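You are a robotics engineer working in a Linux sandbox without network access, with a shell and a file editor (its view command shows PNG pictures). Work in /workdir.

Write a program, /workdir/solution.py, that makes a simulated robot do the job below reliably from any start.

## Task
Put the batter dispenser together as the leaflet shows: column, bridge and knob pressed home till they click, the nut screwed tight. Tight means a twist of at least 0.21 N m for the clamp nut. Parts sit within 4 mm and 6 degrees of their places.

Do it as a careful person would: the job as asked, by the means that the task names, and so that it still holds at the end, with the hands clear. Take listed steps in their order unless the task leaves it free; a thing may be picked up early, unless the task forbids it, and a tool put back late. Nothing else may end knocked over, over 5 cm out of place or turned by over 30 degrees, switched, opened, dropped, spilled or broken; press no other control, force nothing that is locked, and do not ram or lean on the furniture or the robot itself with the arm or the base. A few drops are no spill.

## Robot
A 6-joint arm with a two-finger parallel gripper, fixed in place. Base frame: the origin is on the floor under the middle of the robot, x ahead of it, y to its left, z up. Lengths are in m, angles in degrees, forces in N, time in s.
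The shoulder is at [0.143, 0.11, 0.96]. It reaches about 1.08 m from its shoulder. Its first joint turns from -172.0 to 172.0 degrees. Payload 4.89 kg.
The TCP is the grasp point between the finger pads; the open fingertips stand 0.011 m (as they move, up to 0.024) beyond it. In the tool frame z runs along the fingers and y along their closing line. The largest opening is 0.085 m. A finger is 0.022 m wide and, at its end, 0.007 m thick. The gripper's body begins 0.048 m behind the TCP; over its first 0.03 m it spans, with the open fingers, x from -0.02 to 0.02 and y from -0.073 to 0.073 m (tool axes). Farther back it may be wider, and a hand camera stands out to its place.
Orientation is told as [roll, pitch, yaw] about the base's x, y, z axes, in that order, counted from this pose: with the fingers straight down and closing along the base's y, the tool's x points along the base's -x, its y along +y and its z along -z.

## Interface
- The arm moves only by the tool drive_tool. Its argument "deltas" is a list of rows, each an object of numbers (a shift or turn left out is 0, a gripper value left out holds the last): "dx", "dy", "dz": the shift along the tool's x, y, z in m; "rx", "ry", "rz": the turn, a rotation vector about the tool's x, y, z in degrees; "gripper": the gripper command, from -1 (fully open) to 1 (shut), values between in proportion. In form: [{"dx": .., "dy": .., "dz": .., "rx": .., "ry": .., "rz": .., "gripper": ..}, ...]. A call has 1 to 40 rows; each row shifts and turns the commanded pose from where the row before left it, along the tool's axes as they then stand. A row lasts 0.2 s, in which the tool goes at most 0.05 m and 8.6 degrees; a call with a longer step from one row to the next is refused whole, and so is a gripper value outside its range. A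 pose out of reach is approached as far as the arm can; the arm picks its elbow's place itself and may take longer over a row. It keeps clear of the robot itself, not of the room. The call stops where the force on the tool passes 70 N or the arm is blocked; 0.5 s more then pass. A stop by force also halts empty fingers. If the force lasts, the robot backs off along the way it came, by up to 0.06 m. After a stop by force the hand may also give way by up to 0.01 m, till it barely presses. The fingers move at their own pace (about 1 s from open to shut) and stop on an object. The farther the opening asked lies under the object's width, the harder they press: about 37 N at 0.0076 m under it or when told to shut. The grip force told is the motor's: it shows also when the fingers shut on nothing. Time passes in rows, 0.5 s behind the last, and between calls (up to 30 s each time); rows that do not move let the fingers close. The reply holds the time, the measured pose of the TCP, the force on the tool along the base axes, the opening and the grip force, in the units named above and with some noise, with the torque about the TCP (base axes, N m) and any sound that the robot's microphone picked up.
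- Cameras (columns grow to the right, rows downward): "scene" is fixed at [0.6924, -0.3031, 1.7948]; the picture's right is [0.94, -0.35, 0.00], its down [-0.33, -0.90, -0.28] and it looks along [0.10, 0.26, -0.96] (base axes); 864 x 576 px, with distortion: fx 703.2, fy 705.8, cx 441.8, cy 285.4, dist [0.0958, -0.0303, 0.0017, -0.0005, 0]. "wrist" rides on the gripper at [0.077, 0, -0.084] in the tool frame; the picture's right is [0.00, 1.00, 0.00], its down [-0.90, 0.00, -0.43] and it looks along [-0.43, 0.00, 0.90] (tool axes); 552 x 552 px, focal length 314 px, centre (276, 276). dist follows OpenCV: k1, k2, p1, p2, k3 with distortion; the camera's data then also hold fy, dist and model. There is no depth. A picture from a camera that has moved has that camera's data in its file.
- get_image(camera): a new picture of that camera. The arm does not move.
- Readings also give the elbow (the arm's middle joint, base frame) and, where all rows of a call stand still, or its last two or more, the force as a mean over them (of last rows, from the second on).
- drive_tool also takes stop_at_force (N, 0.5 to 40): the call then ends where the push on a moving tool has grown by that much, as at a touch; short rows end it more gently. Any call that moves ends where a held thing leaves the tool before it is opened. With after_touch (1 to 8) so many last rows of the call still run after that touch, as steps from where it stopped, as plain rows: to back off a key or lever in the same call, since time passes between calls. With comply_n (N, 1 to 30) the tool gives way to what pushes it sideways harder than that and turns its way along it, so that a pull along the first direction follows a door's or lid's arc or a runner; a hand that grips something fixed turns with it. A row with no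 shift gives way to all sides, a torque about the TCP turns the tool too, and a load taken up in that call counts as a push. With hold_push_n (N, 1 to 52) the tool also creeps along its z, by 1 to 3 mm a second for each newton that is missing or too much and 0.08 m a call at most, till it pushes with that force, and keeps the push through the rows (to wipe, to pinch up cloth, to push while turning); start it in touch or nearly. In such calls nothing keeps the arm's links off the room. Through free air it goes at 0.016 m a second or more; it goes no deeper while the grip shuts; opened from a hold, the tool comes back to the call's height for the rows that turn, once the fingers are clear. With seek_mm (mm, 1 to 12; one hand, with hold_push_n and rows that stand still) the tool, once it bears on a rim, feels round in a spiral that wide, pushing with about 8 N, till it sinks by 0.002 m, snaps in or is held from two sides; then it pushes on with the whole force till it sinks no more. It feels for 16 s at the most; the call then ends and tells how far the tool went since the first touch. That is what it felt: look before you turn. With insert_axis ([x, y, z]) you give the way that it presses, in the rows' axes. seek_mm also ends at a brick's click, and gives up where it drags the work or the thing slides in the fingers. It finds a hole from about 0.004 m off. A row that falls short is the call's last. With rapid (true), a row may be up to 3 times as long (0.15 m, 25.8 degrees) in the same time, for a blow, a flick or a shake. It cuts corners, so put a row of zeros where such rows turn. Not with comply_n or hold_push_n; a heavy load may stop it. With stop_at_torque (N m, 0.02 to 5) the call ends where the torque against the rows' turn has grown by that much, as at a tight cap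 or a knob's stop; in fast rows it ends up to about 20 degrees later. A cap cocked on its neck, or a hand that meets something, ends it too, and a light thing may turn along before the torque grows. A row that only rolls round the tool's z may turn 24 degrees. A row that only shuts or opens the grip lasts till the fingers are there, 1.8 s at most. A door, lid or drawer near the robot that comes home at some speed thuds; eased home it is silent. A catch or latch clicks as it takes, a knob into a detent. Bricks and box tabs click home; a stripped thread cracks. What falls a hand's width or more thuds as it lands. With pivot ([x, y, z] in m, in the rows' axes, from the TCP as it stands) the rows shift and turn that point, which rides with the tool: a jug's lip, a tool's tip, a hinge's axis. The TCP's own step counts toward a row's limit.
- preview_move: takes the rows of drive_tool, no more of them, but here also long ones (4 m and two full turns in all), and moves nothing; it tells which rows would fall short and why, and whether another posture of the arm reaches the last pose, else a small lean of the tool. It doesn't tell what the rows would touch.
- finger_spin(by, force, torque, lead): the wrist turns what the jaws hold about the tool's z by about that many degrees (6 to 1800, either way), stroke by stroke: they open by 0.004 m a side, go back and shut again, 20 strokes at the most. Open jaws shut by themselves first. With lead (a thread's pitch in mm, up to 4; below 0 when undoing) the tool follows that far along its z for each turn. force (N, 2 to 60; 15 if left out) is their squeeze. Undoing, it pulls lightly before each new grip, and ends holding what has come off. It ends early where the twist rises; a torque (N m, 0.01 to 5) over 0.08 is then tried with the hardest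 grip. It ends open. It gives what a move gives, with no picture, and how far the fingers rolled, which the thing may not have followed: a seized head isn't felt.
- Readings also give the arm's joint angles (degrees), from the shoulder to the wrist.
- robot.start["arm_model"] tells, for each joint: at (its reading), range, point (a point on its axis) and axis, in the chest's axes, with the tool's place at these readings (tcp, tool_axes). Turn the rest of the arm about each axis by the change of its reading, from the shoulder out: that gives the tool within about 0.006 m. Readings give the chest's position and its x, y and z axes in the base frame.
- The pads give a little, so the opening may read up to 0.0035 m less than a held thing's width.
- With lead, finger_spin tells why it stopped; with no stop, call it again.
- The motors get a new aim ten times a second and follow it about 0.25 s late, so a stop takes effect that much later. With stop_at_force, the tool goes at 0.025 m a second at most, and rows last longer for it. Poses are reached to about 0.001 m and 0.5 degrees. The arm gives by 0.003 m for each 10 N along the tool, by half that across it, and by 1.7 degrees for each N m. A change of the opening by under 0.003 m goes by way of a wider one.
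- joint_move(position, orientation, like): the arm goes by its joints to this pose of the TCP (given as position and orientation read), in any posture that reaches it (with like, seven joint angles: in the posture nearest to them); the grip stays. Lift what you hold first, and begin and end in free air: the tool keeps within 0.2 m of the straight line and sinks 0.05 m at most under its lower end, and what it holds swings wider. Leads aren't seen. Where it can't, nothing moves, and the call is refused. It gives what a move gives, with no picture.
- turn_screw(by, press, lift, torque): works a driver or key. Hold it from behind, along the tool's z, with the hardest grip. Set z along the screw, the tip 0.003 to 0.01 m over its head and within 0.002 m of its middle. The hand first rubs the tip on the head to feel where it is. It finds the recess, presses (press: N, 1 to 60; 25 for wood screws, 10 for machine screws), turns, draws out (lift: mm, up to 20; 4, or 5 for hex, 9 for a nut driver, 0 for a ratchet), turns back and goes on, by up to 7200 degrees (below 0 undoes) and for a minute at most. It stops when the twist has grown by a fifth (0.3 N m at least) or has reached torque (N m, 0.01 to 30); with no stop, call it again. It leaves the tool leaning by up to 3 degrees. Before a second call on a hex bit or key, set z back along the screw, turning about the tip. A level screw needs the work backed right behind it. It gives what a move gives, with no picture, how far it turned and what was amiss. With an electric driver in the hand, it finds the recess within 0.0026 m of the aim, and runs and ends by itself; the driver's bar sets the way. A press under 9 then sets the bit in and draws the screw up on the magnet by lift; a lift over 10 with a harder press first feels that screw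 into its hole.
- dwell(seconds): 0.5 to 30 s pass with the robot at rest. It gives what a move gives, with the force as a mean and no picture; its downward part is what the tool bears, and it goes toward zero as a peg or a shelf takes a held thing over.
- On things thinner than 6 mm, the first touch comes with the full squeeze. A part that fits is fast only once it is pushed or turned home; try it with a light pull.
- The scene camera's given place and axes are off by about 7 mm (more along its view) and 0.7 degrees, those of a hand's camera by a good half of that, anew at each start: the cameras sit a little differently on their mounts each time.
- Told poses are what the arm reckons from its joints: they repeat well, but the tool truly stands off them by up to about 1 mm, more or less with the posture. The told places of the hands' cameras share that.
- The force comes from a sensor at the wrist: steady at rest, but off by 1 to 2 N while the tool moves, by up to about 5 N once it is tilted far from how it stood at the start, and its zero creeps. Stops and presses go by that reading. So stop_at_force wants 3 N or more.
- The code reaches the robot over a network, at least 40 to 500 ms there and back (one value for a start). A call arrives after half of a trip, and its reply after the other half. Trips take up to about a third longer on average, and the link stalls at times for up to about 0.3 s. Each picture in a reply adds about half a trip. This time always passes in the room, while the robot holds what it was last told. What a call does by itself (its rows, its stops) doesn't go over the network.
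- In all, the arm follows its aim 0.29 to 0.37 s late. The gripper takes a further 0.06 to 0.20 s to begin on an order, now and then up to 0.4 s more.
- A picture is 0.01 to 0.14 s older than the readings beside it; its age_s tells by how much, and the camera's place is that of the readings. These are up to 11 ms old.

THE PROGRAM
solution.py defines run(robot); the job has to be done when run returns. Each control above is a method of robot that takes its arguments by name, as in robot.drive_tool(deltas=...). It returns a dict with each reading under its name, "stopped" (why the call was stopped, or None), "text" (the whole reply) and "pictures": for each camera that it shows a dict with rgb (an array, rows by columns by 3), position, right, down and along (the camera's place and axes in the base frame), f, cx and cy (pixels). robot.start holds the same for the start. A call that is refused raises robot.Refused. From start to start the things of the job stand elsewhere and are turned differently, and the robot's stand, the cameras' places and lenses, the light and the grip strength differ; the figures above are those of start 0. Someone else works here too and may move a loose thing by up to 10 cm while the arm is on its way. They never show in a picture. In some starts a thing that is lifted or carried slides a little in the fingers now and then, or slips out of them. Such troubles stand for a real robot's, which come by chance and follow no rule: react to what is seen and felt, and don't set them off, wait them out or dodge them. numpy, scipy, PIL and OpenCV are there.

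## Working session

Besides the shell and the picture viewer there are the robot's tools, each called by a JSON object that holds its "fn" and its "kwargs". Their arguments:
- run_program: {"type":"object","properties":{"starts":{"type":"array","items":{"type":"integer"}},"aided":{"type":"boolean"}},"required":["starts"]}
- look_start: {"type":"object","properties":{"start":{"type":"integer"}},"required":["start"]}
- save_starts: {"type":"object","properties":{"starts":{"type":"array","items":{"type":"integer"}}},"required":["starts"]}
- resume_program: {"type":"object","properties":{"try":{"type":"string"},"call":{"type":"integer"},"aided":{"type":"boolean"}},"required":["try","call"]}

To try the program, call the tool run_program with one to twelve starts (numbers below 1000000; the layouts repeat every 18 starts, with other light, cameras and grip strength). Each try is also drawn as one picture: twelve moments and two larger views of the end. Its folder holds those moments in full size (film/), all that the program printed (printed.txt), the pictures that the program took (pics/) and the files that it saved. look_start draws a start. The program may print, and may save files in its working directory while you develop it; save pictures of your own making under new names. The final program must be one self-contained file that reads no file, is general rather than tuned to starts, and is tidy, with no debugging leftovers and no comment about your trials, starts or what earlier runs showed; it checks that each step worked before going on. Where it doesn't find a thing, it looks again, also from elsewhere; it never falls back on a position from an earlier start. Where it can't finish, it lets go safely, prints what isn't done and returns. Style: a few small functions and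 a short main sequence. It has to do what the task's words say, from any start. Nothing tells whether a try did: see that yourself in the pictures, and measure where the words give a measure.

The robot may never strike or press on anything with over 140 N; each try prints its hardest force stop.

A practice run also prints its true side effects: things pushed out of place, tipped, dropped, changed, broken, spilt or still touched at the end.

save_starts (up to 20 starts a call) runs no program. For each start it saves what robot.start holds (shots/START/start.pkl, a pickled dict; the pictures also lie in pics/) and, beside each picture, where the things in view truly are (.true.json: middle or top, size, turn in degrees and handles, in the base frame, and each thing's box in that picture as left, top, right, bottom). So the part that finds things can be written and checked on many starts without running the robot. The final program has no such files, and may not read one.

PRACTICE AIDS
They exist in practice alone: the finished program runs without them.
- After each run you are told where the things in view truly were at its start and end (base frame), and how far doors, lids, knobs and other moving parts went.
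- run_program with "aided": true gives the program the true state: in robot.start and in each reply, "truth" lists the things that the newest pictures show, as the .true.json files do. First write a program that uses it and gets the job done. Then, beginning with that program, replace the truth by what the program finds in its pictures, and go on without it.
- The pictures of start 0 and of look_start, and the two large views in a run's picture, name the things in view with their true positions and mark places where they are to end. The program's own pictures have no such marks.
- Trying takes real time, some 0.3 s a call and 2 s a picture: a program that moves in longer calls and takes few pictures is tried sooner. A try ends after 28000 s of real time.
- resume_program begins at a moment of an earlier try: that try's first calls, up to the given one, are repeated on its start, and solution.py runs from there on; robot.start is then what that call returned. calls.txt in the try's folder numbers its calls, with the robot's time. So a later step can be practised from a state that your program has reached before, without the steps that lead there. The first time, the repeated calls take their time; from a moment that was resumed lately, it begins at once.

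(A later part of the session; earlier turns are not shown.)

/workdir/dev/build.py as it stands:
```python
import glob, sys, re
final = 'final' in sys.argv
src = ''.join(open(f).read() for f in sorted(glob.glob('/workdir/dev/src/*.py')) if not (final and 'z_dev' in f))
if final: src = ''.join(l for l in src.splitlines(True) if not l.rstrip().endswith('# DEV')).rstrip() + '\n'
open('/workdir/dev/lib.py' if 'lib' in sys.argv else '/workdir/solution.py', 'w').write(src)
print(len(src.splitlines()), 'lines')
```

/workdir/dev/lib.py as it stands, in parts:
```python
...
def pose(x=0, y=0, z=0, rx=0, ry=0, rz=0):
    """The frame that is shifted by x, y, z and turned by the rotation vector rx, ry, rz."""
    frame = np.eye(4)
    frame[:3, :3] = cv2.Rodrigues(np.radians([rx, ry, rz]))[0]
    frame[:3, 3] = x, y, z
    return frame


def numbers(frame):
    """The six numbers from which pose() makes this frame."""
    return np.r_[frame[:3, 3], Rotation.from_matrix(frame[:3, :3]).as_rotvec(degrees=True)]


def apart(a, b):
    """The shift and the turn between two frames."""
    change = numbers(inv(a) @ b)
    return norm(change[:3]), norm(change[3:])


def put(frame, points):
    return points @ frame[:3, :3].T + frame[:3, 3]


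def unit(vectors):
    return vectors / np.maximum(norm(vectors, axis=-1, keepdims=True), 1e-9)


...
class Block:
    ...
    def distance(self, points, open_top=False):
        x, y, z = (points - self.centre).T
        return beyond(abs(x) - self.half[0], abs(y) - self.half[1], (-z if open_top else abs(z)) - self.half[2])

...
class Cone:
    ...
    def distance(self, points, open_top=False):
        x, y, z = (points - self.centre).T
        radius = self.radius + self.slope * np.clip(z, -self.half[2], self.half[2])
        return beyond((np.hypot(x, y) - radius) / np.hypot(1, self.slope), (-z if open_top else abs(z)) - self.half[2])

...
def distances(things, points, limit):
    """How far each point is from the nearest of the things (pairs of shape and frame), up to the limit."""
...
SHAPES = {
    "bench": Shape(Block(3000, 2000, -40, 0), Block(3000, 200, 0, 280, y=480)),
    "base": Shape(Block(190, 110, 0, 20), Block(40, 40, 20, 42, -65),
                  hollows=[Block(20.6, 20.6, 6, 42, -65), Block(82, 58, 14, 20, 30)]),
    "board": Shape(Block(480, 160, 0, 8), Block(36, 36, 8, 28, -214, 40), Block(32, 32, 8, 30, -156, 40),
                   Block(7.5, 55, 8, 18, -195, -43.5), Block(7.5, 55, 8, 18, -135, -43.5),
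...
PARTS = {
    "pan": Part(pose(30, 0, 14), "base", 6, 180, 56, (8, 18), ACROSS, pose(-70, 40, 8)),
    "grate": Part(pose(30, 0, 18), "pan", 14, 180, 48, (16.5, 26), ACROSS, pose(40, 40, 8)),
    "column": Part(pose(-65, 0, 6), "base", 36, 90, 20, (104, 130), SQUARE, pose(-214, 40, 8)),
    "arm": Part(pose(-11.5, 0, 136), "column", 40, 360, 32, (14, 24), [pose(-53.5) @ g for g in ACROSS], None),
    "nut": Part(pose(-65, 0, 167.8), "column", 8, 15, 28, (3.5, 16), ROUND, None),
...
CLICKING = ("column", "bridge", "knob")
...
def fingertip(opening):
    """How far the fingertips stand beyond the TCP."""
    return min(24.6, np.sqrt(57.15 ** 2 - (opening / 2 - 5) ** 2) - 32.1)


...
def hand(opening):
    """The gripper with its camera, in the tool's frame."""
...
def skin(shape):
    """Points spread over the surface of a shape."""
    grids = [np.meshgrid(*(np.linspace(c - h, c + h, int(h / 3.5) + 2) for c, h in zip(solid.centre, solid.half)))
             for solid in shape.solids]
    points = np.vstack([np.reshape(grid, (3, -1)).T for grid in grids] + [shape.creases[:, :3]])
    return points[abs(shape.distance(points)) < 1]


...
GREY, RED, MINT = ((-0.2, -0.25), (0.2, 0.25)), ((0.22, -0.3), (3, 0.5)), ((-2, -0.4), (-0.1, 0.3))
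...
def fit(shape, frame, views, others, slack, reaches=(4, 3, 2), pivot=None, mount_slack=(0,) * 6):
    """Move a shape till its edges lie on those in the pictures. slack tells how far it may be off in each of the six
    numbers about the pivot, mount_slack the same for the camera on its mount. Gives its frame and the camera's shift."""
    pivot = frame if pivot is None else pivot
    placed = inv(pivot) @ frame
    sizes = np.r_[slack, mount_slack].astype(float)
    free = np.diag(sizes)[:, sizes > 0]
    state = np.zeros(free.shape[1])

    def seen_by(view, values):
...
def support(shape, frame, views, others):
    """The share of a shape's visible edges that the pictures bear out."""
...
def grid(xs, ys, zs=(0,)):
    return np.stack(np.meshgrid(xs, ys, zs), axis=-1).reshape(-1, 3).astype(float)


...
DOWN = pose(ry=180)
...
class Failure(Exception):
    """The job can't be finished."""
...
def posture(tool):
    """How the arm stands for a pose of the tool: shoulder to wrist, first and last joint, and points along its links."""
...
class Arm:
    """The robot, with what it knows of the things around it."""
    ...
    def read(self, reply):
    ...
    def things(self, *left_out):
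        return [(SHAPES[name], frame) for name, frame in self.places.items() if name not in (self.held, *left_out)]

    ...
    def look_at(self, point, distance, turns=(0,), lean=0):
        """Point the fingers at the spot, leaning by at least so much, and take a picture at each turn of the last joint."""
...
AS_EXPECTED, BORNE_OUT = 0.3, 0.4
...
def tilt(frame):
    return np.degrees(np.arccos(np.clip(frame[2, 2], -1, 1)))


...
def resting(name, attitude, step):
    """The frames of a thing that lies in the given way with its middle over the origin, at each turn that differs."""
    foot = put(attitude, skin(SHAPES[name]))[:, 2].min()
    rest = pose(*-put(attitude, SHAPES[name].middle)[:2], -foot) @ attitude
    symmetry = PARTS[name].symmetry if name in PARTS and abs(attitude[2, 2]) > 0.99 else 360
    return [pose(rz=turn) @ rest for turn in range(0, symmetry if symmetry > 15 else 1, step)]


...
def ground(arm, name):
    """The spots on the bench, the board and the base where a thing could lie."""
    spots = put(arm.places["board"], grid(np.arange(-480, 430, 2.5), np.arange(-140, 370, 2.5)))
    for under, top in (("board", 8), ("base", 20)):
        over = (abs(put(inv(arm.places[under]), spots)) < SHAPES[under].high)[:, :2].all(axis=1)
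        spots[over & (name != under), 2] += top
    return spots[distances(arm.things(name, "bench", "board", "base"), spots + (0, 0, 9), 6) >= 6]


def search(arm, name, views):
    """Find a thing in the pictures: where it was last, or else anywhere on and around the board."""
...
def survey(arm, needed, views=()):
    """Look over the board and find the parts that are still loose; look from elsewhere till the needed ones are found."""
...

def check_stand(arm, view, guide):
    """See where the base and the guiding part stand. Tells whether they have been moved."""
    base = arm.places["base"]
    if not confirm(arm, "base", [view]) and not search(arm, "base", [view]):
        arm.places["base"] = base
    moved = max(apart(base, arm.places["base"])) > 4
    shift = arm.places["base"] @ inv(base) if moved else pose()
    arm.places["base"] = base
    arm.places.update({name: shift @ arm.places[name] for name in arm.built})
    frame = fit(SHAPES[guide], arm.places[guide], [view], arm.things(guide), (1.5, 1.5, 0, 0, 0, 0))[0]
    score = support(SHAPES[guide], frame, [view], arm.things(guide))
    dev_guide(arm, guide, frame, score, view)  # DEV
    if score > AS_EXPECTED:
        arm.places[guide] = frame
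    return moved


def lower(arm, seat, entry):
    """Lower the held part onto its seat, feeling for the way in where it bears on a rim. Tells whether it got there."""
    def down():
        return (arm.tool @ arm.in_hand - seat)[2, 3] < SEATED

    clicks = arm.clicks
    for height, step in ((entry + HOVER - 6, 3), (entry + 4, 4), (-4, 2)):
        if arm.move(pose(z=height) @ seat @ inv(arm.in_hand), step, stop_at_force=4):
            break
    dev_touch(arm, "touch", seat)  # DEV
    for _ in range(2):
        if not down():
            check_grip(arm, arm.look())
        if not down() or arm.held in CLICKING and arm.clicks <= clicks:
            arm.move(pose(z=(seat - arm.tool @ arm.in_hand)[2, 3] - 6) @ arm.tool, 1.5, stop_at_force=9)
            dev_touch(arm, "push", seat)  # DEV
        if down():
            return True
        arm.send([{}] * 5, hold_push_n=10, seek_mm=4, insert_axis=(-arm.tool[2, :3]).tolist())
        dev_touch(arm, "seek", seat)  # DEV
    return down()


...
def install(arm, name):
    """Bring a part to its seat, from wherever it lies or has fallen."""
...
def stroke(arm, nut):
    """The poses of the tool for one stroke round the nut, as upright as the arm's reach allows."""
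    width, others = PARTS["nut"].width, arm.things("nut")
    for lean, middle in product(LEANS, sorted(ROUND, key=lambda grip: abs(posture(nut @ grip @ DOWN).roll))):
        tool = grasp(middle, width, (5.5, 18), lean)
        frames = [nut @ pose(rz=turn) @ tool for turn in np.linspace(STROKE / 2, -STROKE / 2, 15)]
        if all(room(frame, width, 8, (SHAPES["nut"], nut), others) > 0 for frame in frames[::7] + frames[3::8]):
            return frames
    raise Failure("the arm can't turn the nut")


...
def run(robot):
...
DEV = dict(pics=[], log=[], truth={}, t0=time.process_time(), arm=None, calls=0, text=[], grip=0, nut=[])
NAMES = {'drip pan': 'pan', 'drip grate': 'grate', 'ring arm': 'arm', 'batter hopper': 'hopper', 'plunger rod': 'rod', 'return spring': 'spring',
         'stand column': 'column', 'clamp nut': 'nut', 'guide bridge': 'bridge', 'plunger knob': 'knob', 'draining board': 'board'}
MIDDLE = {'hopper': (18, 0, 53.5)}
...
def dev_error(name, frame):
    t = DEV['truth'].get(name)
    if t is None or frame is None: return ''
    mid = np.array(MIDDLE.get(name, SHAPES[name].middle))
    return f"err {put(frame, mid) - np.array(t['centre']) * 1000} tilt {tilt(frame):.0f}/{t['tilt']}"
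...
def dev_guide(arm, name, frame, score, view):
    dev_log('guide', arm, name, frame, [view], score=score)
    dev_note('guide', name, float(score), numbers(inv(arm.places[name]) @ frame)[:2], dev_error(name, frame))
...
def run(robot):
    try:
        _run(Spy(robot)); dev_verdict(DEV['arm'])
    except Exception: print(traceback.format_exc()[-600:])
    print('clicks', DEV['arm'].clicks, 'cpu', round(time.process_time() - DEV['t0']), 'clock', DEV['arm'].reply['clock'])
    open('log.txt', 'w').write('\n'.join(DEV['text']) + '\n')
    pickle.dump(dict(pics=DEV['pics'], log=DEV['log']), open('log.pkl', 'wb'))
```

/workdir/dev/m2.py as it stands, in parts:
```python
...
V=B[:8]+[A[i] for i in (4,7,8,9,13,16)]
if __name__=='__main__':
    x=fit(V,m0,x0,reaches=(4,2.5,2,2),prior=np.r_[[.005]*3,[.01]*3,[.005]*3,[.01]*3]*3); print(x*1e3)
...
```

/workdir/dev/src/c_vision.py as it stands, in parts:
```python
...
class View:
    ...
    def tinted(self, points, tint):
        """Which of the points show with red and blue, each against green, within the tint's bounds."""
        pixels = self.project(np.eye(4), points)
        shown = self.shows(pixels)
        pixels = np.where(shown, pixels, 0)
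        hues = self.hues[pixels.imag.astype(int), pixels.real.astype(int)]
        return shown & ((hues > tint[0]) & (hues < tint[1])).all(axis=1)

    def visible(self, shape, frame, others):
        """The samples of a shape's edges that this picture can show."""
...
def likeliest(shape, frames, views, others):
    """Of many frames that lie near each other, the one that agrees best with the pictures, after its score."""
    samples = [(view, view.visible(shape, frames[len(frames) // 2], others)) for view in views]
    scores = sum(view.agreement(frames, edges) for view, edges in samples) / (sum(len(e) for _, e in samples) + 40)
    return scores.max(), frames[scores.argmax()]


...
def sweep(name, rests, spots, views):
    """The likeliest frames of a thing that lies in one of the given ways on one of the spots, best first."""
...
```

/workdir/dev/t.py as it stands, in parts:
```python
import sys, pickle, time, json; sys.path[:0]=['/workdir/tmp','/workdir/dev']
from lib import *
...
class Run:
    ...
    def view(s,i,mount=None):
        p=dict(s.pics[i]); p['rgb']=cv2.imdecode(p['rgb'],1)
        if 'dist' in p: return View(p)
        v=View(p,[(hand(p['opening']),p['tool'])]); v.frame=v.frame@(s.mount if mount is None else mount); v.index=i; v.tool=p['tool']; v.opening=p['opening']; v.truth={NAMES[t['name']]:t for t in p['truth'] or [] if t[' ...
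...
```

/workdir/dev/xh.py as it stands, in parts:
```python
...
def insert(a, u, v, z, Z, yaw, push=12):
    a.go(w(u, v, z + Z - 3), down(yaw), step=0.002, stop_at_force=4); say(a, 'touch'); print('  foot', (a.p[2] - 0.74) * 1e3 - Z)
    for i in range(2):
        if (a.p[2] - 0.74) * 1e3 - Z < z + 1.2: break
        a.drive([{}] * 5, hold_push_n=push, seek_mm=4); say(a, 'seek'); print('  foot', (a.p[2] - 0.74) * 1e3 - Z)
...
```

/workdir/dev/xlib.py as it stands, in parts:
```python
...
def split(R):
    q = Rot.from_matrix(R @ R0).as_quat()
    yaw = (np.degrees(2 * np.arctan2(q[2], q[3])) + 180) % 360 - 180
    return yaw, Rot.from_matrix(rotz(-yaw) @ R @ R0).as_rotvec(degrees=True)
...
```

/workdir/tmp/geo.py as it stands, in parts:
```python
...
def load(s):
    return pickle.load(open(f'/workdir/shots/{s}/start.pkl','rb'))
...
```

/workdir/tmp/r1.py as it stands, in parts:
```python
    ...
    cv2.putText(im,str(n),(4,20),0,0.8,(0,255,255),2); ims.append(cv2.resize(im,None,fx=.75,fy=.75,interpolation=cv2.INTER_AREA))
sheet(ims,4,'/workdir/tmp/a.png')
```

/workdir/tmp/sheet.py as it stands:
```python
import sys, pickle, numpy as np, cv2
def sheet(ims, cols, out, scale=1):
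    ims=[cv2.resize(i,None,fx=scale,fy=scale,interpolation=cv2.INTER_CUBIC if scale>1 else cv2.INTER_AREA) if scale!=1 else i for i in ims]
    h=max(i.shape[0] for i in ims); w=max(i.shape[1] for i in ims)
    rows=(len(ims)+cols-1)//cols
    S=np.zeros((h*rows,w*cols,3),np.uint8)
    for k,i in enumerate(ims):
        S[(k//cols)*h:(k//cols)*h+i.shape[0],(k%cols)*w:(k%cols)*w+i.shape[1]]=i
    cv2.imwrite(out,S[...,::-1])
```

```bash
cd /workdir; cat > dev/mock.py <<'E'
"""python dev/mock.py LAYOUT [drop:name:rx,ry,rz:u,v] [slide:name:mm] [skip:name]  -- kinematic stand-in for logic tests"""
import sys, os; sys.path.insert(0,'/workdir/dev')
from t import *
import lib
COL=dict(bench=(120,120,122),board=(190,185,170),base=(120,175,150),arm=(165,50,45),knob=(160,30,30),pan=(170,170,172),grate=(50,50,52),column=(150,150,150),nut=(185,185,185),hopper=(135,135,135),rod=(160,158,155),spring=(80,80,82),bridge=(45,45,48),hand=(35,33,30))
INV={v:k for k,v in NAMES.items()}
def render(cam,things,rng):
    f,c=314,276; u,v=np.meshgrid(np.arange(552.),np.arange(552.))
    d=(unit(np.stack([(u-c)/f,(v-c)/f,np.ones_like(u)],-1))@cam[:3,:3].T).astype(np.float32); o=cam[:3,3]
    depth=np.where(d[...,2]<-1e-3,(740-o[2])/np.minimum(d[...,2],-1e-3),1e5); img=np.tile(np.array(COL['bench'],np.float32),(552,552,1))
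    L=unit(np.array([.5,.25,.83]))
    for name,shape,fr in things:
        lo=put(inv(fr),o); ld=d@fr[:3,:3]
        with np.errstate(all='ignore'): a,b=(shape.low-lo)/ld,(shape.high-lo)/ld
        t0,t1=np.maximum(np.minimum(a,b).max(-1),5),np.maximum(a,b).min(-1); m=(t0<t1)&(t0<depth)
        idx=np.nonzero(m); t=t0[m]; e=t1[m]; dd=ld[m]; act=np.arange(len(t)); hit=np.zeros(len(t),bool)
        for _ in range(70):
            if not len(act): break
            s=shape.distance(lo+t[act,None]*dd[act]); h=s<0.04; hit[act[h]]=True; t[act]+=np.where(h,0,np.maximum(s,.08)); act=act[~h&(t[act]<e[act])]
        hit&=t<depth[idx]; p=lo+t[hit,None]*dd[hit]
        n=unit(np.stack([shape.distance(p+k*.1)-shape.distance(p-k*.1) for k in np.eye(3)],-1))@fr[:3,:3].T
        ii=(idx[0][hit],idx[1][hit]); depth[ii]=t[hit]; img[ii]=np.array(COL[name])*(0.62+0.45*(n@L)+(0 if name in('hand','board') else 0.006*np.minimum(p[:,2],30)-.12))[:,None]
    return np.clip(cv2.GaussianBlur(img,(0,0),.7)+rng.normal(0,1.5,img.shape),0,255).astype(np.uint8)
class Mock:
    Refused=Exception
    def __init__(s,n,events):
        s.start=pickle.load(open(f'/workdir/shots/{n}/start.pkl','rb')); s.rng=np.random.default_rng(n); s.events=events
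        T={NAMES[t['name']]:t for f in ('scene','wrist') for t in json.load(open(f'/workdir/shots/{n}/pics/000_{f}.true.json'))['things'] if t['name'] in NAMES}
        B=s.B=pose(*np.array(T['grate']['centre'][:2])*1000,740,0,0,-45)@pose(-40,-40); s.P={'board':B,'base':B@pose(0,175)}
        for i,(k,p) in enumerate(PARTS.items()):
            if p.home is not None: s.P[k]=B@p.home
            elif k in T:
                t=T[k]; s.P[k]=pose(*np.array(t['centre'])*1000,0,0,t['yaw'])@pose(z=-t['size'][2]*500)
                if k=='arm' and t['tilt']>3: s.P[k][2,3]=759
            else: s.P[k]=B@pose(20*i-60,-115)
        s.tool=Arm(s).tool; s.open=85; s.held=None; s.clock=0; s.turned=0; s.heard=[]; s.torque=0; s.snapped=set(); s.rows=0
    def seat(s,k): return s.P['base']@PARTS[k].seat
    def reply(s,stopped=None):
        h,s.heard=', '.join(s.heard),[]
        return dict(position=s.tool[:3,3]/1000,orientation=Rotation.from_matrix(s.tool[:3,:3]@DOWN[:3,:3].T).as_euler('xyz',degrees=True),opening=s.open/1000,grip_force=40,wrist_force=[0,0,0],moment=[0,0,s.torque],stopped=stopped,heard=h,clock=s.clock)
    def others(s): return [(SHAPES[k],f) for k,f in s.P.items() if k!=s.held]+[(SHAPES['bench'],s.B)]
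    def jaws(s,w):
        if s.held and w>s.open: 
            if s.held=='nut' and s.on: s.torque=0
            else: print('  mock: released',s.held,'off seat',numbers(inv(s.seat(s.held))@s.P[s.held]),'low',put(s.P[s.held],skin(SHAPES[s.held]))[:,2].min())
            s.held=None
        if w<s.open and not s.held:
            tip=fingertip(w); pts=grid(np.arange(-10,11,2.),np.arange(-s.open/2,s.open/2,.25),np.arange(fingertip(s.open)-36,fingertip(s.open),2))
            for k in PARTS:
                y=pts[distances([(SHAPES[k],s.P[k])],put(s.tool,pts),1)<0,1]
                if len(y) and np.ptp(y)+.25>w:
                    s.open=np.ptp(y)+.25+(1.2 if k=='hopper' else 0); s.held=k; s.rows=0; s.on=k=='nut' and apart(s.seat(k),s.P[k])[0]<9
                    if not s.on: s.P[k]=s.tool@pose(y=-(y.max()+y.min())/2)@inv(s.tool)@s.P[k]
                    s.rel=inv(s.tool)@s.P[k]; return
        if not s.held: s.open=w
    def drive_tool(s,deltas,stop_at_force=None,stop_at_torque=None,seek_mm=None,**o):
        assert 1<=len(deltas)<=40; s.clock+=.8
        if seek_mm:
            print('  mock: seek',s.held,numbers(inv(s.seat(s.held))@s.P[s.held])); d=(s.seat(s.held)-s.P[s.held])[:3,3]
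            if norm(d[:2])<4: s.tool=pose(*d)@s.tool; s.P[s.held]=s.tool@s.rel
        for r in deltas:
            v=np.array([r.get(k,0) for k in('dx','dy','dz','rx','ry','rz')])*(1000,1000,1000,1,1,1); s.clock+=.2
            assert norm(v[:3])<=50 and norm(v[3:])<=8.6,v
            if 'gripper' in r: s.jaws((1-r['gripper'])/2*85); continue
            goal=s.tool@pose(*v); st=posture(goal)
            if st.stretch>814 or abs(st.roll)>175: print('  mock: OUT OF REACH',st.stretch,st.roll)
            n=int(norm(v[:3])/(.5 if stop_at_force else 15))+1
            for _ in range(n):
                new=s.tool@pose(*v/n); k=s.held; down=new[2,3]<s.tool[2,3]-1e-3
                if k=='nut' and s.on:
                    s.turned-=numbers(new@inv(s.tool))[5]; s.torque=np.clip((s.turned-2200)*.02,0,.4); s.turned=min(s.turned,2220); s.P[k][2,3]=740+167.8-7.8*min(1,s.turned/2200); s.tool=new
                    if stop_at_torque and s.torque>stop_at_torque: return s.reply('torque, as was asked')
                    continue
                gap=distances(s.others(),put(new,skin(hand(round(s.open)))),1).min()
                if k:
                    f=new@s.rel; d=(f-s.seat(k))[:3,3]
                    if norm(d[:2])<1.6 and tilt(f)<3 and d[2]<PARTS[k].entry+5:
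                        if d[2]<0 and down:
                            if k in CLICKING and k not in s.snapped: s.snapped.add(k); s.heard.append('snap')
                            return s.reply('seat, as was asked')
                    elif down or s.rows>12: gap=min(gap,distances(s.others(),put(f,skin(SHAPES[k])),1).min())
                if gap<-.15 and (down or gap<-1.5) and v[2]>-.1:
                    if not stop_at_force: print('  mock: HIT',gap,k); return s.reply('force passed 70 N')
                    return s.reply('touch, as was asked')
                s.tool=new
                if k: s.P[k]=new@s.rel
            if s.held and not s.on:
                s.rows+=1
                for e in s.events:
                    if e[1]==s.held and s.rows==14 and e[0] in('drop','slide'):
                        s.events.remove(e); k=s.held
                        if e[0]=='slide': s.rel=inv(s.tool)@pose(z=-float(e[2]))@s.P[k]; break
                        rx,ry,rz=eval(e[2]); u,w=eval(e[3]); f=pose(rz=rz)@pose(ry=ry)@pose(rx=rx); f=pose(*put(s.B,np.array([u,w,200]))-put(f,SHAPES[k].middle))@f
                        while distances(s.others(),put(f,skin(SHAPES[k])),1).min()>0.2: f=pose(z=-.2)@f
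                        s.P[k]=f; s.held=None; s.open=0; s.heard.append('thud'); return s.reply('the held thing left the tool')
        return s.reply()
    def get_image(s,camera):
        if camera=='scene': return dict(pictures=s.start['pictures'],truth=s.truth())
        cam=s.tool@pose(77,0,-84); cam[:3,:3]=s.tool[:3,:3]@Rotation.from_matrix(np.c_[[0,1,0],[-.9,0,-.43],[-.43,0,.9]]).as_matrix()
        rgb=render(cam@pose(3,-2,2,.2,.1,0),[('hand',hand(round(s.open)),s.tool)]+[(k,SHAPES[k],f) for k,f in list(s.P.items())[::-1]],s.rng)
        return dict(pictures=dict(wrist=dict(rgb=rgb,position=cam[:3,3]/1000,right=cam[:3,0],down=cam[:3,1],along=cam[:3,2],f=314,cx=276,cy=276)),truth=s.truth())
    def truth(s): return [dict(name=INV[k],centre=(put(f,np.array(MIDDLE.get(k,SHAPES[k].middle)))/1000).tolist(),tilt=round(tilt(f)),yaw=np.degrees(np.arctan2(f[1,0],f[0,0]))) for k,f in s.P.items() if k!='base']
if __name__=='__main__':
    n=int(sys.argv[1]); m=Mock(n,[a.split(':') for a in sys.argv[2:]]); d=f'/workdir/runs/900_start{os.environ.get("TAG",n)}'; os.makedirs(d,exist_ok=True); os.chdir(d)
    lib.run(m)
E
python dev/build.py lib; (time python dev/mock.py 10 > tmp/m10.txt 2>&1) 2>&1 | grep real & (time python dev/mock.py 5 slide:column:20 drop:bridge:0,0,20:160,150 > tmp/m5.txt 2>&1) 2>&1 | grep real; wait; cat tmp/m10.txt tmp/m5.txt | cut -c1-200
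```

```text
1088 lines
real	0m56.896s
real	1m1.442s
un
    _run(Spy(robot)); dev_verdict(DEV['arm'])
    ~~~~^^^^^^^^^^^^
  File "/workdir/dev/lib.py", line 989, in run
    install(arm, name)
    ~~~~~~~^^^^^^^^^^^
  File "/workdir/dev/lib.py", line 878, in install
    place(arm, name) if spare is None else set_down(arm, spare)
    ~~~~~^^^^^^^^^^^
  File "/workdir/dev/lib.py", line 851, in place
    slid = check_grip(arm, view)
  File "/workdir/dev/lib.py", line 777, in check_grip
    frame = frames[scores[1] > scores[0] + 0.08]
            ~~~~~~^^^^^^^^^^^^^^^^^^^^^^^^^^^^^^
TypeError: list indices must be integers or slices, not numpy.bool

clicks 0 cpu 56 clock 67.8000000000003
un
    _run(Spy(robot)); dev_verdict(DEV['arm'])
    ~~~~^^^^^^^^^^^^
  File "/workdir/dev/lib.py", line 989, in run
    install(arm, name)
    ~~~~~~~^^^^^^^^^^^
  File "/workdir/dev/lib.py", line 878, in install
    place(arm, name) if spare is None else set_down(arm, spare)
    ~~~~~^^^^^^^^^^^
  File "/workdir/dev/lib.py", line 851, in place
    slid = check_grip(arm, view)
  File "/workdir/dev/lib.py", line 777, in check_grip
    frame = frames[scores[1] > scores[0] + 0.08]
            ~~~~~~^^^^^^^^^^^^^^^^^^^^^^^^^^^^^^
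TypeError: list indices must be integers or slices, not numpy.bool

clicks 0 cpu 61 clock 68.4000000000003
```

```bash
cd /workdir; sed -i 's/frame = frames\[scores\[1\] > scores\[0\] + 0.08\]/frame = frames[1] if scores[1] > scores[0] + 0.08 else frames[0]/' dev/src/g_job.py; export OMP_NUM_THREADS=1 OPENBLAS_NUM_THREADS=1
python dev/build.py lib; (time python dev/mock.py 10 > tmp/m10.txt 2>&1) 2>&1 | grep real & (time python dev/mock.py 5 slide:column:20 drop:bridge:0,0,20:160,150 > tmp/m5.txt 2>&1) 2>&1 | grep real; wait; cat tmp/m10.txt tmp/m5.txt | cut -c1-200
```

```text
1088 lines
real	2m15.070s
real	3m6.428s
  mock: released pan off seat [ -0.40   0.02   0.00  -0.35  -0.17 179.97] low 753.7929914156057
  mock: released grate off seat [-0.65  0.07  0.49 -0.01  0.12 -0.02] low 758.4161151311831
  mock: released column off seat [-0.25  0.06  0.36  0.00  0.10 -0.17] low 746.3416110033115
  mock: released arm off seat [-203.53   -4.91 -135.73    0.11   -0.12  165.03] low 740.116489476052
  mock: released arm off seat [ 0.33 -0.00  0.41 -0.08 -0.04 -0.01] low 876.3097257983414
  mock: released nut off seat [   0.13    0.24    0.46   -0.10   -0.03 -124.02] low 908.2407395771131
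  mock: OUT OF REACH 728.1077520856956 179.9301213548512
  mock: OUT OF REACH 728.1077520856946 179.93012135485105
  mock: OUT OF REACH 728.1077520856958 179.93012135485128
  mock: OUT OF REACH 728.1077520856945 179.930121354851
  mock: OUT OF REACH 728.1077520856958 179.93012135485134
  mock: OUT OF REACH 728.1077520856946 179.930121354851
  mock: OUT OF REACH 728.1077520856954 179.9301213548513
  mock: OUT OF REACH 728.1077520856944 179.9301213548509
  mock: OUT OF REACH 728.1077520856953 179.93012135485137
  mock: OUT OF REACH 728.1077520856944 179.93012135485094
  mock: OUT OF REACH 728.1077520856952 179.93012135485145
  mock: OUT OF REACH 728.1077520856945 179.93012135485088
  mock: OUT OF REACH 728.1077520856953 179.93012135485148
  mock: OUT OF REACH 728.1077520856941 179.93012135485085
  mock: OUT OF REACH 728.1077520856954 179.9301213548515
  mock: OUT OF REACH 728.1077520856938 179.93012135485085
  mock: OUT OF REACH 728.1077520856952 179.9301213548516
  mock: OUT OF REACH 728.1077520856941 179.9301213548508
  mock: OUT OF REACH 728.1077520856952 179.9301213548516
  mock: OUT OF REACH 728.1077520856941 179.93012135485074
  mock: OUT OF REACH 728.107752085695 179.93012135485162
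  mock: OUT OF REACH 728.1077520856938 179.93012135485068
  mock: OUT OF REACH 728.1077520856951 179.93012135485168
  mock: OUT OF REACH 728.1077520856941 179.93012135485066
  mock: OUT OF REACH 728.1077520856951 179.9301213548517
  mock: OUT OF REACH 728.1077520856941 179.93012135485066
  mock: OUT OF REACH 728.1077520856951 179.93012135485182
  mock: OUT OF REACH 728.1077520856937 179.93012135485066
  mock: OUT OF REACH 728.1077520856951 179.93012135485185
  mock: OUT OF REACH 728.107752085694 179.9301213548506
  mock: OUT OF REACH 728.107752085695 179.93012135485188
  mock: OUT OF REACH 728.1077520856936 179.93012135485057
  mock: OUT OF REACH 728.107752085695 179.9301213548519
  mock: OUT OF REACH 728.1077520856938 179.93012135485054
  mock: OUT OF REACH 728.107752085695 179.930121354852
  mock: OUT OF REACH 728.1077520856937 179.93012135485048
  mock: OUT OF REACH 728.1077520856949 179.93012135485196
  mock: OUT OF REACH 728.1077520856938 179.93012135485046
  mock: OUT OF REACH 728.107752085695 179.93012135485205
  mock: OUT OF REACH 728.1077520856943 179.93012135485088
  mock: HIT -4.5168858381299515 column
  mock: HIT -4.517590312682842 column
  mock: HIT -4.5168858381299515 column
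  mock: HIT -4.517590312682842 column
  mock: HIT -4.5168858381299515 column
  mock: HIT -4.517590312682842 column
  mock: HIT -4.5168858381299515 column
  mock: HIT -4.517590312682842 column
  mock: HIT -4.5168858381299515 column
  mock: HIT -4.517590312682842 column
  mock: HIT -4.5168858381299515 column
  mock: HIT -4.517590312682842 column
  mock: HIT -4.5168858381299515 column
  mock: HIT -4.517590312682842 column
  mock: HIT -4.5168858381299515 column
  mock: HIT -4.517590312682842 column
  mock: HIT -4.5168858381299515 column
  mock: HIT -4.517590312682842 column
  mock: HIT -4.5168858381299515 column
  mock: HIT -4.517590312682842 column
  mock: HIT -4.5168858381299515 column
  mock: HIT -4.517590312682842 column
  mock: HIT -4.5168858381299515 column
  mock: HIT -4.517590312682842 column
  mock: HIT -4.5168858381299515 column
  mock: HIT -4.517590312682842 column
  mock: HIT -4.5168858381299515 column
  mock: HIT -4.517590312682842 column
  mock: released column off seat [ 0.09  0.22  0.36  0.00  0.10 -0.17] low 746.3416110033114
  mock: HIT -4.516885838129724 column
  mock: HIT -4.517590312682614 column
  mock: HIT -4.516885838129724 column
  mock: HIT -4.517590312682614 column
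  mock: HIT -4.516885838129724 column
  mock: HIT -4.517590312682614 column
  mock: HIT -4.516885838129724 column
  mock: HIT -4.517590312682614 column
  mock: HIT -4.516885838129724 column
  mock: HIT -4.517590312682614 column
  mock: HIT -4.516885838129724 column
  mock: HIT -4.517590312682614 column
  mock: HIT -4.516885838129724 column
  mock: HIT -4.517590312682614 column
  mock: HIT -4.516885838129724 column
  mock: HIT -4.517590312682614 column
  mock: HIT -4.516885838129724 column
  mock: HIT -4.517590312682614 column
  mock: HIT -4.516885838129724 column
  mock: HIT -4.517590312682614 column
  mock: HIT -4.516885838129724 column
  mock: HIT -4.517590312682614 column
  mock: HIT -4.516885838129724 column
  mock: HIT -4.517590312682614 column
  mock: HIT -4.516885838129724 column
  mock: HIT -4.517590312682614 column
  mock: HIT -4.516885838129724 column
  mock: HIT -4.517590312682614 column
  mock: released column off seat [ 0.20  0.28  0.36  0.00  0.10 -0.17] low 746.3416110033114
  mock: HIT -4.516885838129724 column
  mock: HIT -4.517590312682614 column
  mock: HIT -4.516885838129724 column
  mock: HIT -4.517590312682614 column
  mock: HIT -4.516885838129724 column
  mock: HIT -4.517590312682614 column
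  mock: HIT -4.516885838129724 column
  mock: HIT -4.517590312682614 column
  mock: HIT -4.516885838129724 column
  mock: HIT -4.517590312682614 column
  mock: HIT -4.516885838129724 column
  mock: HIT -4.517590312682614 column
  mock: HIT -4.516885838129724 column
  mock: HIT -4.517590312682614 column
  mock: HIT -4.516885838129724 column
  mock: HIT -4.517590312682614 column
  mock: HIT -4.516885838129724 column
  mock: HIT -4.517590312682614 column
  mock: HIT -4.516885838129724 column
  mock: HIT -4.517590312682614 column
  mock: HIT -4.516885838129724 column
  mock: HIT -4.517590312682614 column
  mock: HIT -4.516885838129724 column
  mock: HIT -4.517590312682614 column
  mock: HIT -4.516885838129724 column
  mock: HIT -4.517590312682614 column
  mock: HIT -4.516885838129724 column
  mock: HIT -4.517590312682614 column
  mock: released column off seat [ 0.09  0.22  0.36  0.00  0.10 -0.17] low 746.3416110033113
[536 #343 p69] SCREWED False 21 grip 40 torques [0, 0, 0, 0, 0, 0, 0, 0, 0]
  mock: released hopper off seat [ 0.22  0.06  0.33  0.00 -0.04  0.03] low 866.3122103165882
kdir/dev/lib.py", line 786, in check_stand
    if not confirm(arm, "base", [view]) and not search(arm, "base", [view]):
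                                                ~~~~~~^^^^^^^^^^^^^^^^^^^^^
  File "/workdir/dev/lib.py", line 584, in search
    guesses = sweep(name, resting(name, pose(), 6), ground(arm, name), views)[:5]
                                                    ~~~~~~^^^^^^^^^^^
  File "/workdir/dev/lib.py", line 574, in ground
    over = (abs(put(inv(arm.places[under]), spots)) < SHAPES[under].high)[:, :2].all(axis=1)
                        ~~~~~~~~~~^^^^^^^
KeyError: 'base'

clicks 1 cpu 134 clock 588.7999999999985
  mock: released pan off seat [ -0.00   0.03   0.06  -0.10  -0.18 179.98] low 753.9560995676902
  mock: released grate off seat [ 0.06 -0.00  0.45  0.07  0.11 -0.06] low 758.3549692728982
[124 #60 p16] SLID column 0.46 0.89 [ 0.59  0.14 19.48  0.00 -0.04  0.05] err [-0.38 -0.27  0.51] tilt 0/0
  mock: released column off seat [ 0.06  0.27  0.47  0.01  0.01 -0.11] low 746.4623444439317
  mock: released arm off seat [ 0.13  0.14  0.14  0.17  0.01 -0.06] low 876.0292582868996
  mock: released nut off seat [  0.22   0.40   0.46  -0.02   0.03 146.16] low 908.2580213866478
  mock: HIT -4.849078577894988 column
  mock: HIT -4.844130451238555 column
  mock: HIT -4.849078577894988 column
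  mock: HIT -4.844130451238555 column
  mock: HIT -4.849078577894988 column
  mock: HIT -4.844130451238555 column
  mock: HIT -4.849078577894988 column
  mock: HIT -4.844130451238555 column
  mock: HIT -4.849078577894988 column
  mock: HIT -4.844130451238555 column
  mock: HIT -4.849078577894988 column
  mock: HIT -4.844130451238555 column
  mock: HIT -4.849078577894988 column
  mock: HIT -4.844130451238555 column
  mock: HIT -4.849078577894988 column
  mock: HIT -4.844130451238555 column
  mock: HIT -4.849078577894988 column
  mock: HIT -4.844130451238555 column
  mock: HIT -4.849078577894988 column
  mock: HIT -4.844130451238555 column
  mock: HIT -4.849078577894988 column
  mock: HIT -4.844130451238555 column
  mock: HIT -4.849078577894988 column
  mock: HIT -4.844130451238555 column
  mock: HIT -4.849078577894988 column
  mock: HIT -4.844130451238555 column
  mock: HIT -4.849078577894988 column
  mock: HIT -4.844130451238555 column
  mock: released column off seat [ 0.42  0.34  0.47  0.01  0.01 -0.11] low 746.4623444439316
  mock: HIT -4.8490785778947965 column
  mock: HIT -4.844130451238462 column
  mock: HIT -4.8490785778947965 column
  mock: HIT -4.844130451238462 column
  mock: HIT -4.8490785778947965 column
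  mock: HIT -4.844130451238462 column
  mock: HIT -4.8490785778947965 column
  mock: HIT -4.844130451238462 column
  mock: HIT -4.8490785778947965 column
  mock: HIT -4.844130451238462 column
  mock: HIT -4.8490785778947965 column
  mock: HIT -4.844130451238462 column
  mock: HIT -4.8490785778947965 column
  mock: HIT -4.844130451238462 column
  mock: HIT -4.8490785778947965 column
  mock: HIT -4.844130451238462 column
  mock: HIT -4.8490785778947965 column
  mock: HIT -4.844130451238462 column
  mock: HIT -4.8490785778947965 column
  mock: HIT -4.844130451238462 column
  mock: HIT -4.8490785778947965 column
  mock: HIT -4.844130451238462 column
  mock: HIT -4.8490785778947965 column
  mock: HIT -4.844130451238462 column
  mock: HIT -4.8490785778947965 column
  mock: HIT -4.844130451238462 column
  mock: HIT -4.8490785778947965 column
  mock: HIT -4.844130451238462 column
  mock: released column off seat [ 0.30  0.32  0.47  0.01  0.01 -0.11] low 746.4623444439316
  mock: HIT -4.8490785778948995 column
  mock: HIT -4.844130451238571 column
  mock: HIT -4.8490785778948995 column
  mock: HIT -4.844130451238571 column
  mock: HIT -4.8490785778948995 column
  mock: HIT -4.844130451238571 column
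  mock: HIT -4.8490785778948995 column
  mock: HIT -4.844130451238571 column
  mock: HIT -4.8490785778948995 column
  mock: HIT -4.844130451238571 column
  mock: HIT -4.8490785778948995 column
  mock: HIT -4.844130451238571 column
  mock: HIT -4.8490785778948995 column
  mock: HIT -4.844130451238571 column
  mock: HIT -4.8490785778948995 column
  mock: HIT -4.844130451238571 column
  mock: HIT -4.8490785778948995 column
  mock: HIT -4.844130451238571 column
  mock: HIT -4.8490785778948995 column
  mock: HIT -4.844130451238571 column
  mock: HIT -4.8490785778948995 column
  mock: HIT -4.844130451238571 column
  mock: HIT -4.8490785778948995 column
  mock: HIT -4.844130451238571 column
  mock: HIT -4.8490785778948995 column
  mock: HIT -4.844130451238571 column
  mock: HIT -4.8490785778948995 column
  mock: HIT -4.844130451238571 column
  mock: released column off seat [ 0.42  0.34  0.47  0.01  0.01 -0.11] low 746.4623444439316
[504 #331 p67] SCREWED False 21 grip 40 torques [0, 0, 0, 0, 0, 0, 0, 0, 0]
  mock: released hopper off seat [ 0.19  0.14  0.47  0.05 -0.04 -0.02] low 866.438863517432
  mock: released rod off seat [ 0.11 -0.20  0.38 -0.07  0.05  8.02] low 872.3675282681648
  mock: released spring off seat [ 0.50  0.24  0.43  0.01  0.04 20.07] low 933.4282034614017
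Trying again: the bridge slipped out of the fingers.
[631 #390 p77] TROUBLE the bridge slipped out of the fingers
  mock: released bridge off seat [ 0.63  0.27  0.28 -0.04  0.18  0.01] low 965.1487260002696
  mock: released knob off seat [  0.49   0.33   0.43   0.12   0.08 -63.03] low 1000.4003331960358
END pan 0.6/-0/0 grate 0.7/-0/0 column 0.5/-0/0 arm 0.4/-0/0 nut 0.2/0/0 hopper 0.6/-0/0 rod 0.7/0/0 spring 0.5/0/0 bridge 0.4/-0/0 knob 0.4/0/0
clicks 3 cpu 185 clock 716.4000000000204
```

```bash
cd /workdir; python - <<'E'
def sub(f,a,b):
    s=open(f).read(); assert s.count(a)==1,(f,a,s.count(a)); open(f,'w').write(s.replace(a,b))
s=open('dev/src/g_job.py').read()
a=s.index('def check_stand'); b=s.index('def lower')
s=s[:a]+'''def check_stand(arm, view, guide):
    """See just where the guiding part stands. Tells whether the base has been moved, with all that is built on it."""
    for name in [guide, *arm.built[::-1]]:
        frame = fit(SHAPES[name], arm.places[name], [view], arm.things(name), (1.5, 1.5, 0, 0, 0, 0))[0]
        score = support(SHAPES[name], frame, [view], arm.things(name))
        dev_guide(arm, name, frame, score, view)  # DEV
        if score > BORNE_OUT:
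            arm.places[name] = frame
            return False
    base = arm.places["base"]
    views = [view] + arm.look_at(base[:3, 3], 330)
    if not search(arm, "base", views):
        arm.places["base"] = base
        raise Failure("the base can't be found")
    shift, arm.places["base"] = arm.places["base"] @ inv(base), base
    arm.places.update({name: shift @ arm.places[name] for name in arm.built})
    return True


'''+s[b:]
s=s.replace("for frame in frames[::7] + frames[3::8]):","for frame in frames[::-2]):")
open('dev/src/g_job.py','w').write(s)
sub('dev/src/e_find.py','''    for under, top in (("board", 8), ("base", 20)):
        over = (abs(put(inv(arm.places[under]), spots)) < SHAPES[under].high)[:, :2].all(axis=1)
        spots[over & (name != under), 2] += top
    return spots[distances(arm.things(name, "bench", "board", "base"), spots + (0, 0, 9), 6) >= 6]
''','''    for under, top in (("board", 8), ("base", 20)):
        if under != name:
            spots[(abs(put(inv(arm.places[under]), spots)) < SHAPES[under].high)[:, :2].all(axis=1), 2] += top
    left_out = arm.built if name == "base" else ["base"]
    return spots[distances(arm.things(name, "bench", "board", *left_out), spots + (0, 0, 9), 6) >= 6]
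''')
sub('dev/mock.py',"for k in PARTS:\n                y=","for k in list(PARTS)[::-1]:\n                y=")
sub('dev/mock.py',"class Mock:","""_said={}
def print(*a):
    k=str(a[:2])[:24]; _said[k]=_said.get(k,0)+1
    if _said[k]<3: __builtins__.print(*[round(x,1) if isinstance(x,float) else x for x in a],flush=True)
class Mock:""")
sub('dev/mock.py',"            else: print('  mock: released'","            elif apart(s.seat(s.held),s.P[s.held])[0]>1.5: print('  mock: released'")
E
export OMP_NUM_THREADS=1 OPENBLAS_NUM_THREADS=1
python dev/build.py lib; (time python dev/mock.py 10 > tmp/m10.txt 2>&1) 2>&1 | grep real & (time python dev/mock.py 3 slide:hopper:10 drop:pan:0,0,20:160,150 > tmp/m5.txt 2>&1) 2>&1 | grep real; wait; cat tmp/m10.txt tmp/m5.txt | cut -c1-200
cat > tmp/s2.py <<'E'
# replay initial surveys with the current code
import sys; sys.path.insert(0,'/workdir/dev')
from t import *
import lib
class R: pass
for rn in sys.argv[1:]:
    r=Run(rn); e=[e for e in r.log if e['kind']=='survey'][0]; ro=R(); ro.start=pickle.load(open('shots/0/start.pkl','rb')); a=Arm(ro); a.places=dict(e['places']); DEV['truth']=e['truth']; DEV['text'].clear()
    views=[r.view(i) for i in e['pics']]; t0=time.time()
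    for n in sorted(PARTS,key=lambda n:(n not in a.places,n)): search(a,n,views)
    print(rn,round(time.time()-t0),' | '.join(f"{g['name']} {g['score']:.2f} {dev_error(g['name'],g['frame'])[4:].split(' tilt')[0]}" for g in DEV['log'])); DEV['log'].clear()
E
python tmp/s2.py 17_5 17_7 17_10
```

```text
1091 lines
real	1m25.767s
real	2m14.051s
  mock: released arm off seat [-203.53   -4.91 -135.73    0.11   -0.12  165.03] low 740.1
Not done: the arm can't turn the nut.
END pan 0.3/0/0 grate 0.7/0/0 column 0.4/-0/0 arm 0.6/0/0 nut 8.3/0/0 hopper 223.0/0/0 rod 259.2/0/0 spring 398.3/0/0 bridge 307.5/0/0 knob 418.3/0/0
clicks 1 cpu 84 clock 234.19999999999712
Trying again: the pan slipped out of the fingers.
[63 #27 p9] TROUBLE the pan slipped out of the fingers
Not done: there is no way to grip the pan.
END pan 300.2/65/0 grate 159.3/-0/0 column 2.0/-0/0 arm 157.6/26/0 nut 563.5/0/0 hopper 298.4/-0/0 rod 125.6/0/0 spring 479.4/0/0 bridge 264.4/-0/0 knob 311.0/0/0
clicks 0 cpu 132 clock 97.20000000000059
17_5 50 bridge 0.69 [-1.98 -0.46  0.78] | column 0.70 [-1.15 -0.03  0.01] | grate 0.79 [-1.09 -0.31  0.11] | hopper 0.64 [-1.12 -0.49  1.18] | pan 0.59 [-1.96  0.05 -0.23] | rod 0.61 [-1.90 -0.03  0.34] | arm 0.82 [-0.97 -0.03 -0.13] | knob 0.64 [-1.43 -0.65  0.20] | nut 0.72 [-2.01 -0.56 -0.16] | spring 0.68 [-1.30 -1.85 -0.03]
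17_7 44 bridge 0.70 [ 0.59 -0.39  1.12] | column 0.68 [ 1.02 -0.98  0.02] | grate 0.68 [ 0.06 -0.66  0.37] | hopper 0.60 [ 1.26 -0.76  0.67] | pan 0.64 [ 0.43 -0.10  0.35] | rod 0.55 [ 0.80 -1.02  0.36] | arm 0.78 [-0.32 -0.22  1.24] | knob 0.89 [ 0.94 -0.36  0.19] | nut 0.55 [ 1.43 -0.79  0.19] | spring 0.41 [-219.93  691.48    0.04]
17_10 40 bridge 0.77 [-0.19  1.98  4.11] | column 0.65 [-0.62  1.24  3.62] | grate 0.55 [-2.26  2.12  4.16] | hopper 0.55 [-2.34  2.08  4.44] | pan 0.52 [-3.01  1.54  3.03] | rod 0.65 [-0.60  1.74  4.02] | arm 0.70 [-1.98  1.75  4.38] | knob 0.84 [-1.39  2.29  3.74] | nut 0.59 [-1.76  2.89  3.66] | spring 0.73 [-0.21  1.79  3.59]
```

```bash
cd /workdir
cat > tmp/s3.py <<'E'
import sys; sys.path.insert(0,'/workdir/dev')
from t import *
class R: pass
r=Run('17_7'); e=[e for e in r.log if e['kind']=='survey'][0]; ro=R(); ro.start=pickle.load(open('shots/0/start.pkl','rb')); a=Arm(ro); a.places=dict(e['places'])
views=[r.view(i) for i in e['pics']]; t=e['truth']['spring']; f=pose(*np.array(t['centre'])*1000-(0,0,18))
print([ (round(support(SHAPES['spring'],f,[v],[]),2),len(v.visible(SHAPES['spring'],f,[])),bool(v.tinted(f[None,:3,3]+(0,0,12),GREY)[0])) for v in views])
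g=sweep('spring',resting('spring',pose(),6),ground(a,'spring'),views)
for x in g[:8]: print(put(inv(a.places['board']),x[:3,3]),round(likeliest(SHAPES['spring'],x[None],views,[])[0],3),round(support(SHAPES['spring'],x,views,a.things()),2))
print('true',put(inv(a.places['board']),f[:3,3]),likeliest(SHAPES['spring'],f[None],views,[])[0])
ims=[over(v,[(SHAPES['spring'],x)],k=330,pad=14,dots=d) for x in (f,g[0]) for v in views if len(v.visible(SHAPES['spring'],x,[])) for d in (0,1)]
sheet(ims[:12],6,'/workdir/tmp/a.png')
E
python tmp/s3.py
```

```text
[(0.0, 0, False), (0.0, 0, False), (np.float64(0.0), 14, False), (np.float64(0.04), 35, True), (0.0, 0, False), (0.0, 0, False), (0.0, 0, False), (np.float64(0.05), 77, True), (np.float64(0.58), 79, True)]
[-375.00  345.00    0.00] 0.254 0.4
[-367.50  307.50    0.00] 0.242 0.39
[-365.00  295.00    0.00] 0.211 0.38
[-302.50  -75.00    0.00] 0.197 0.32
[-412.50  357.50    0.00] 0.139 0.19
[ 227.50 -117.50    0.00] 0.176 0.27
[197.50 -87.50   0.00] 0.166 0.17
[-312.50  182.50    0.00] 0.143 0.23
true [280.34 -40.81  -0.09] 0.099896505
```

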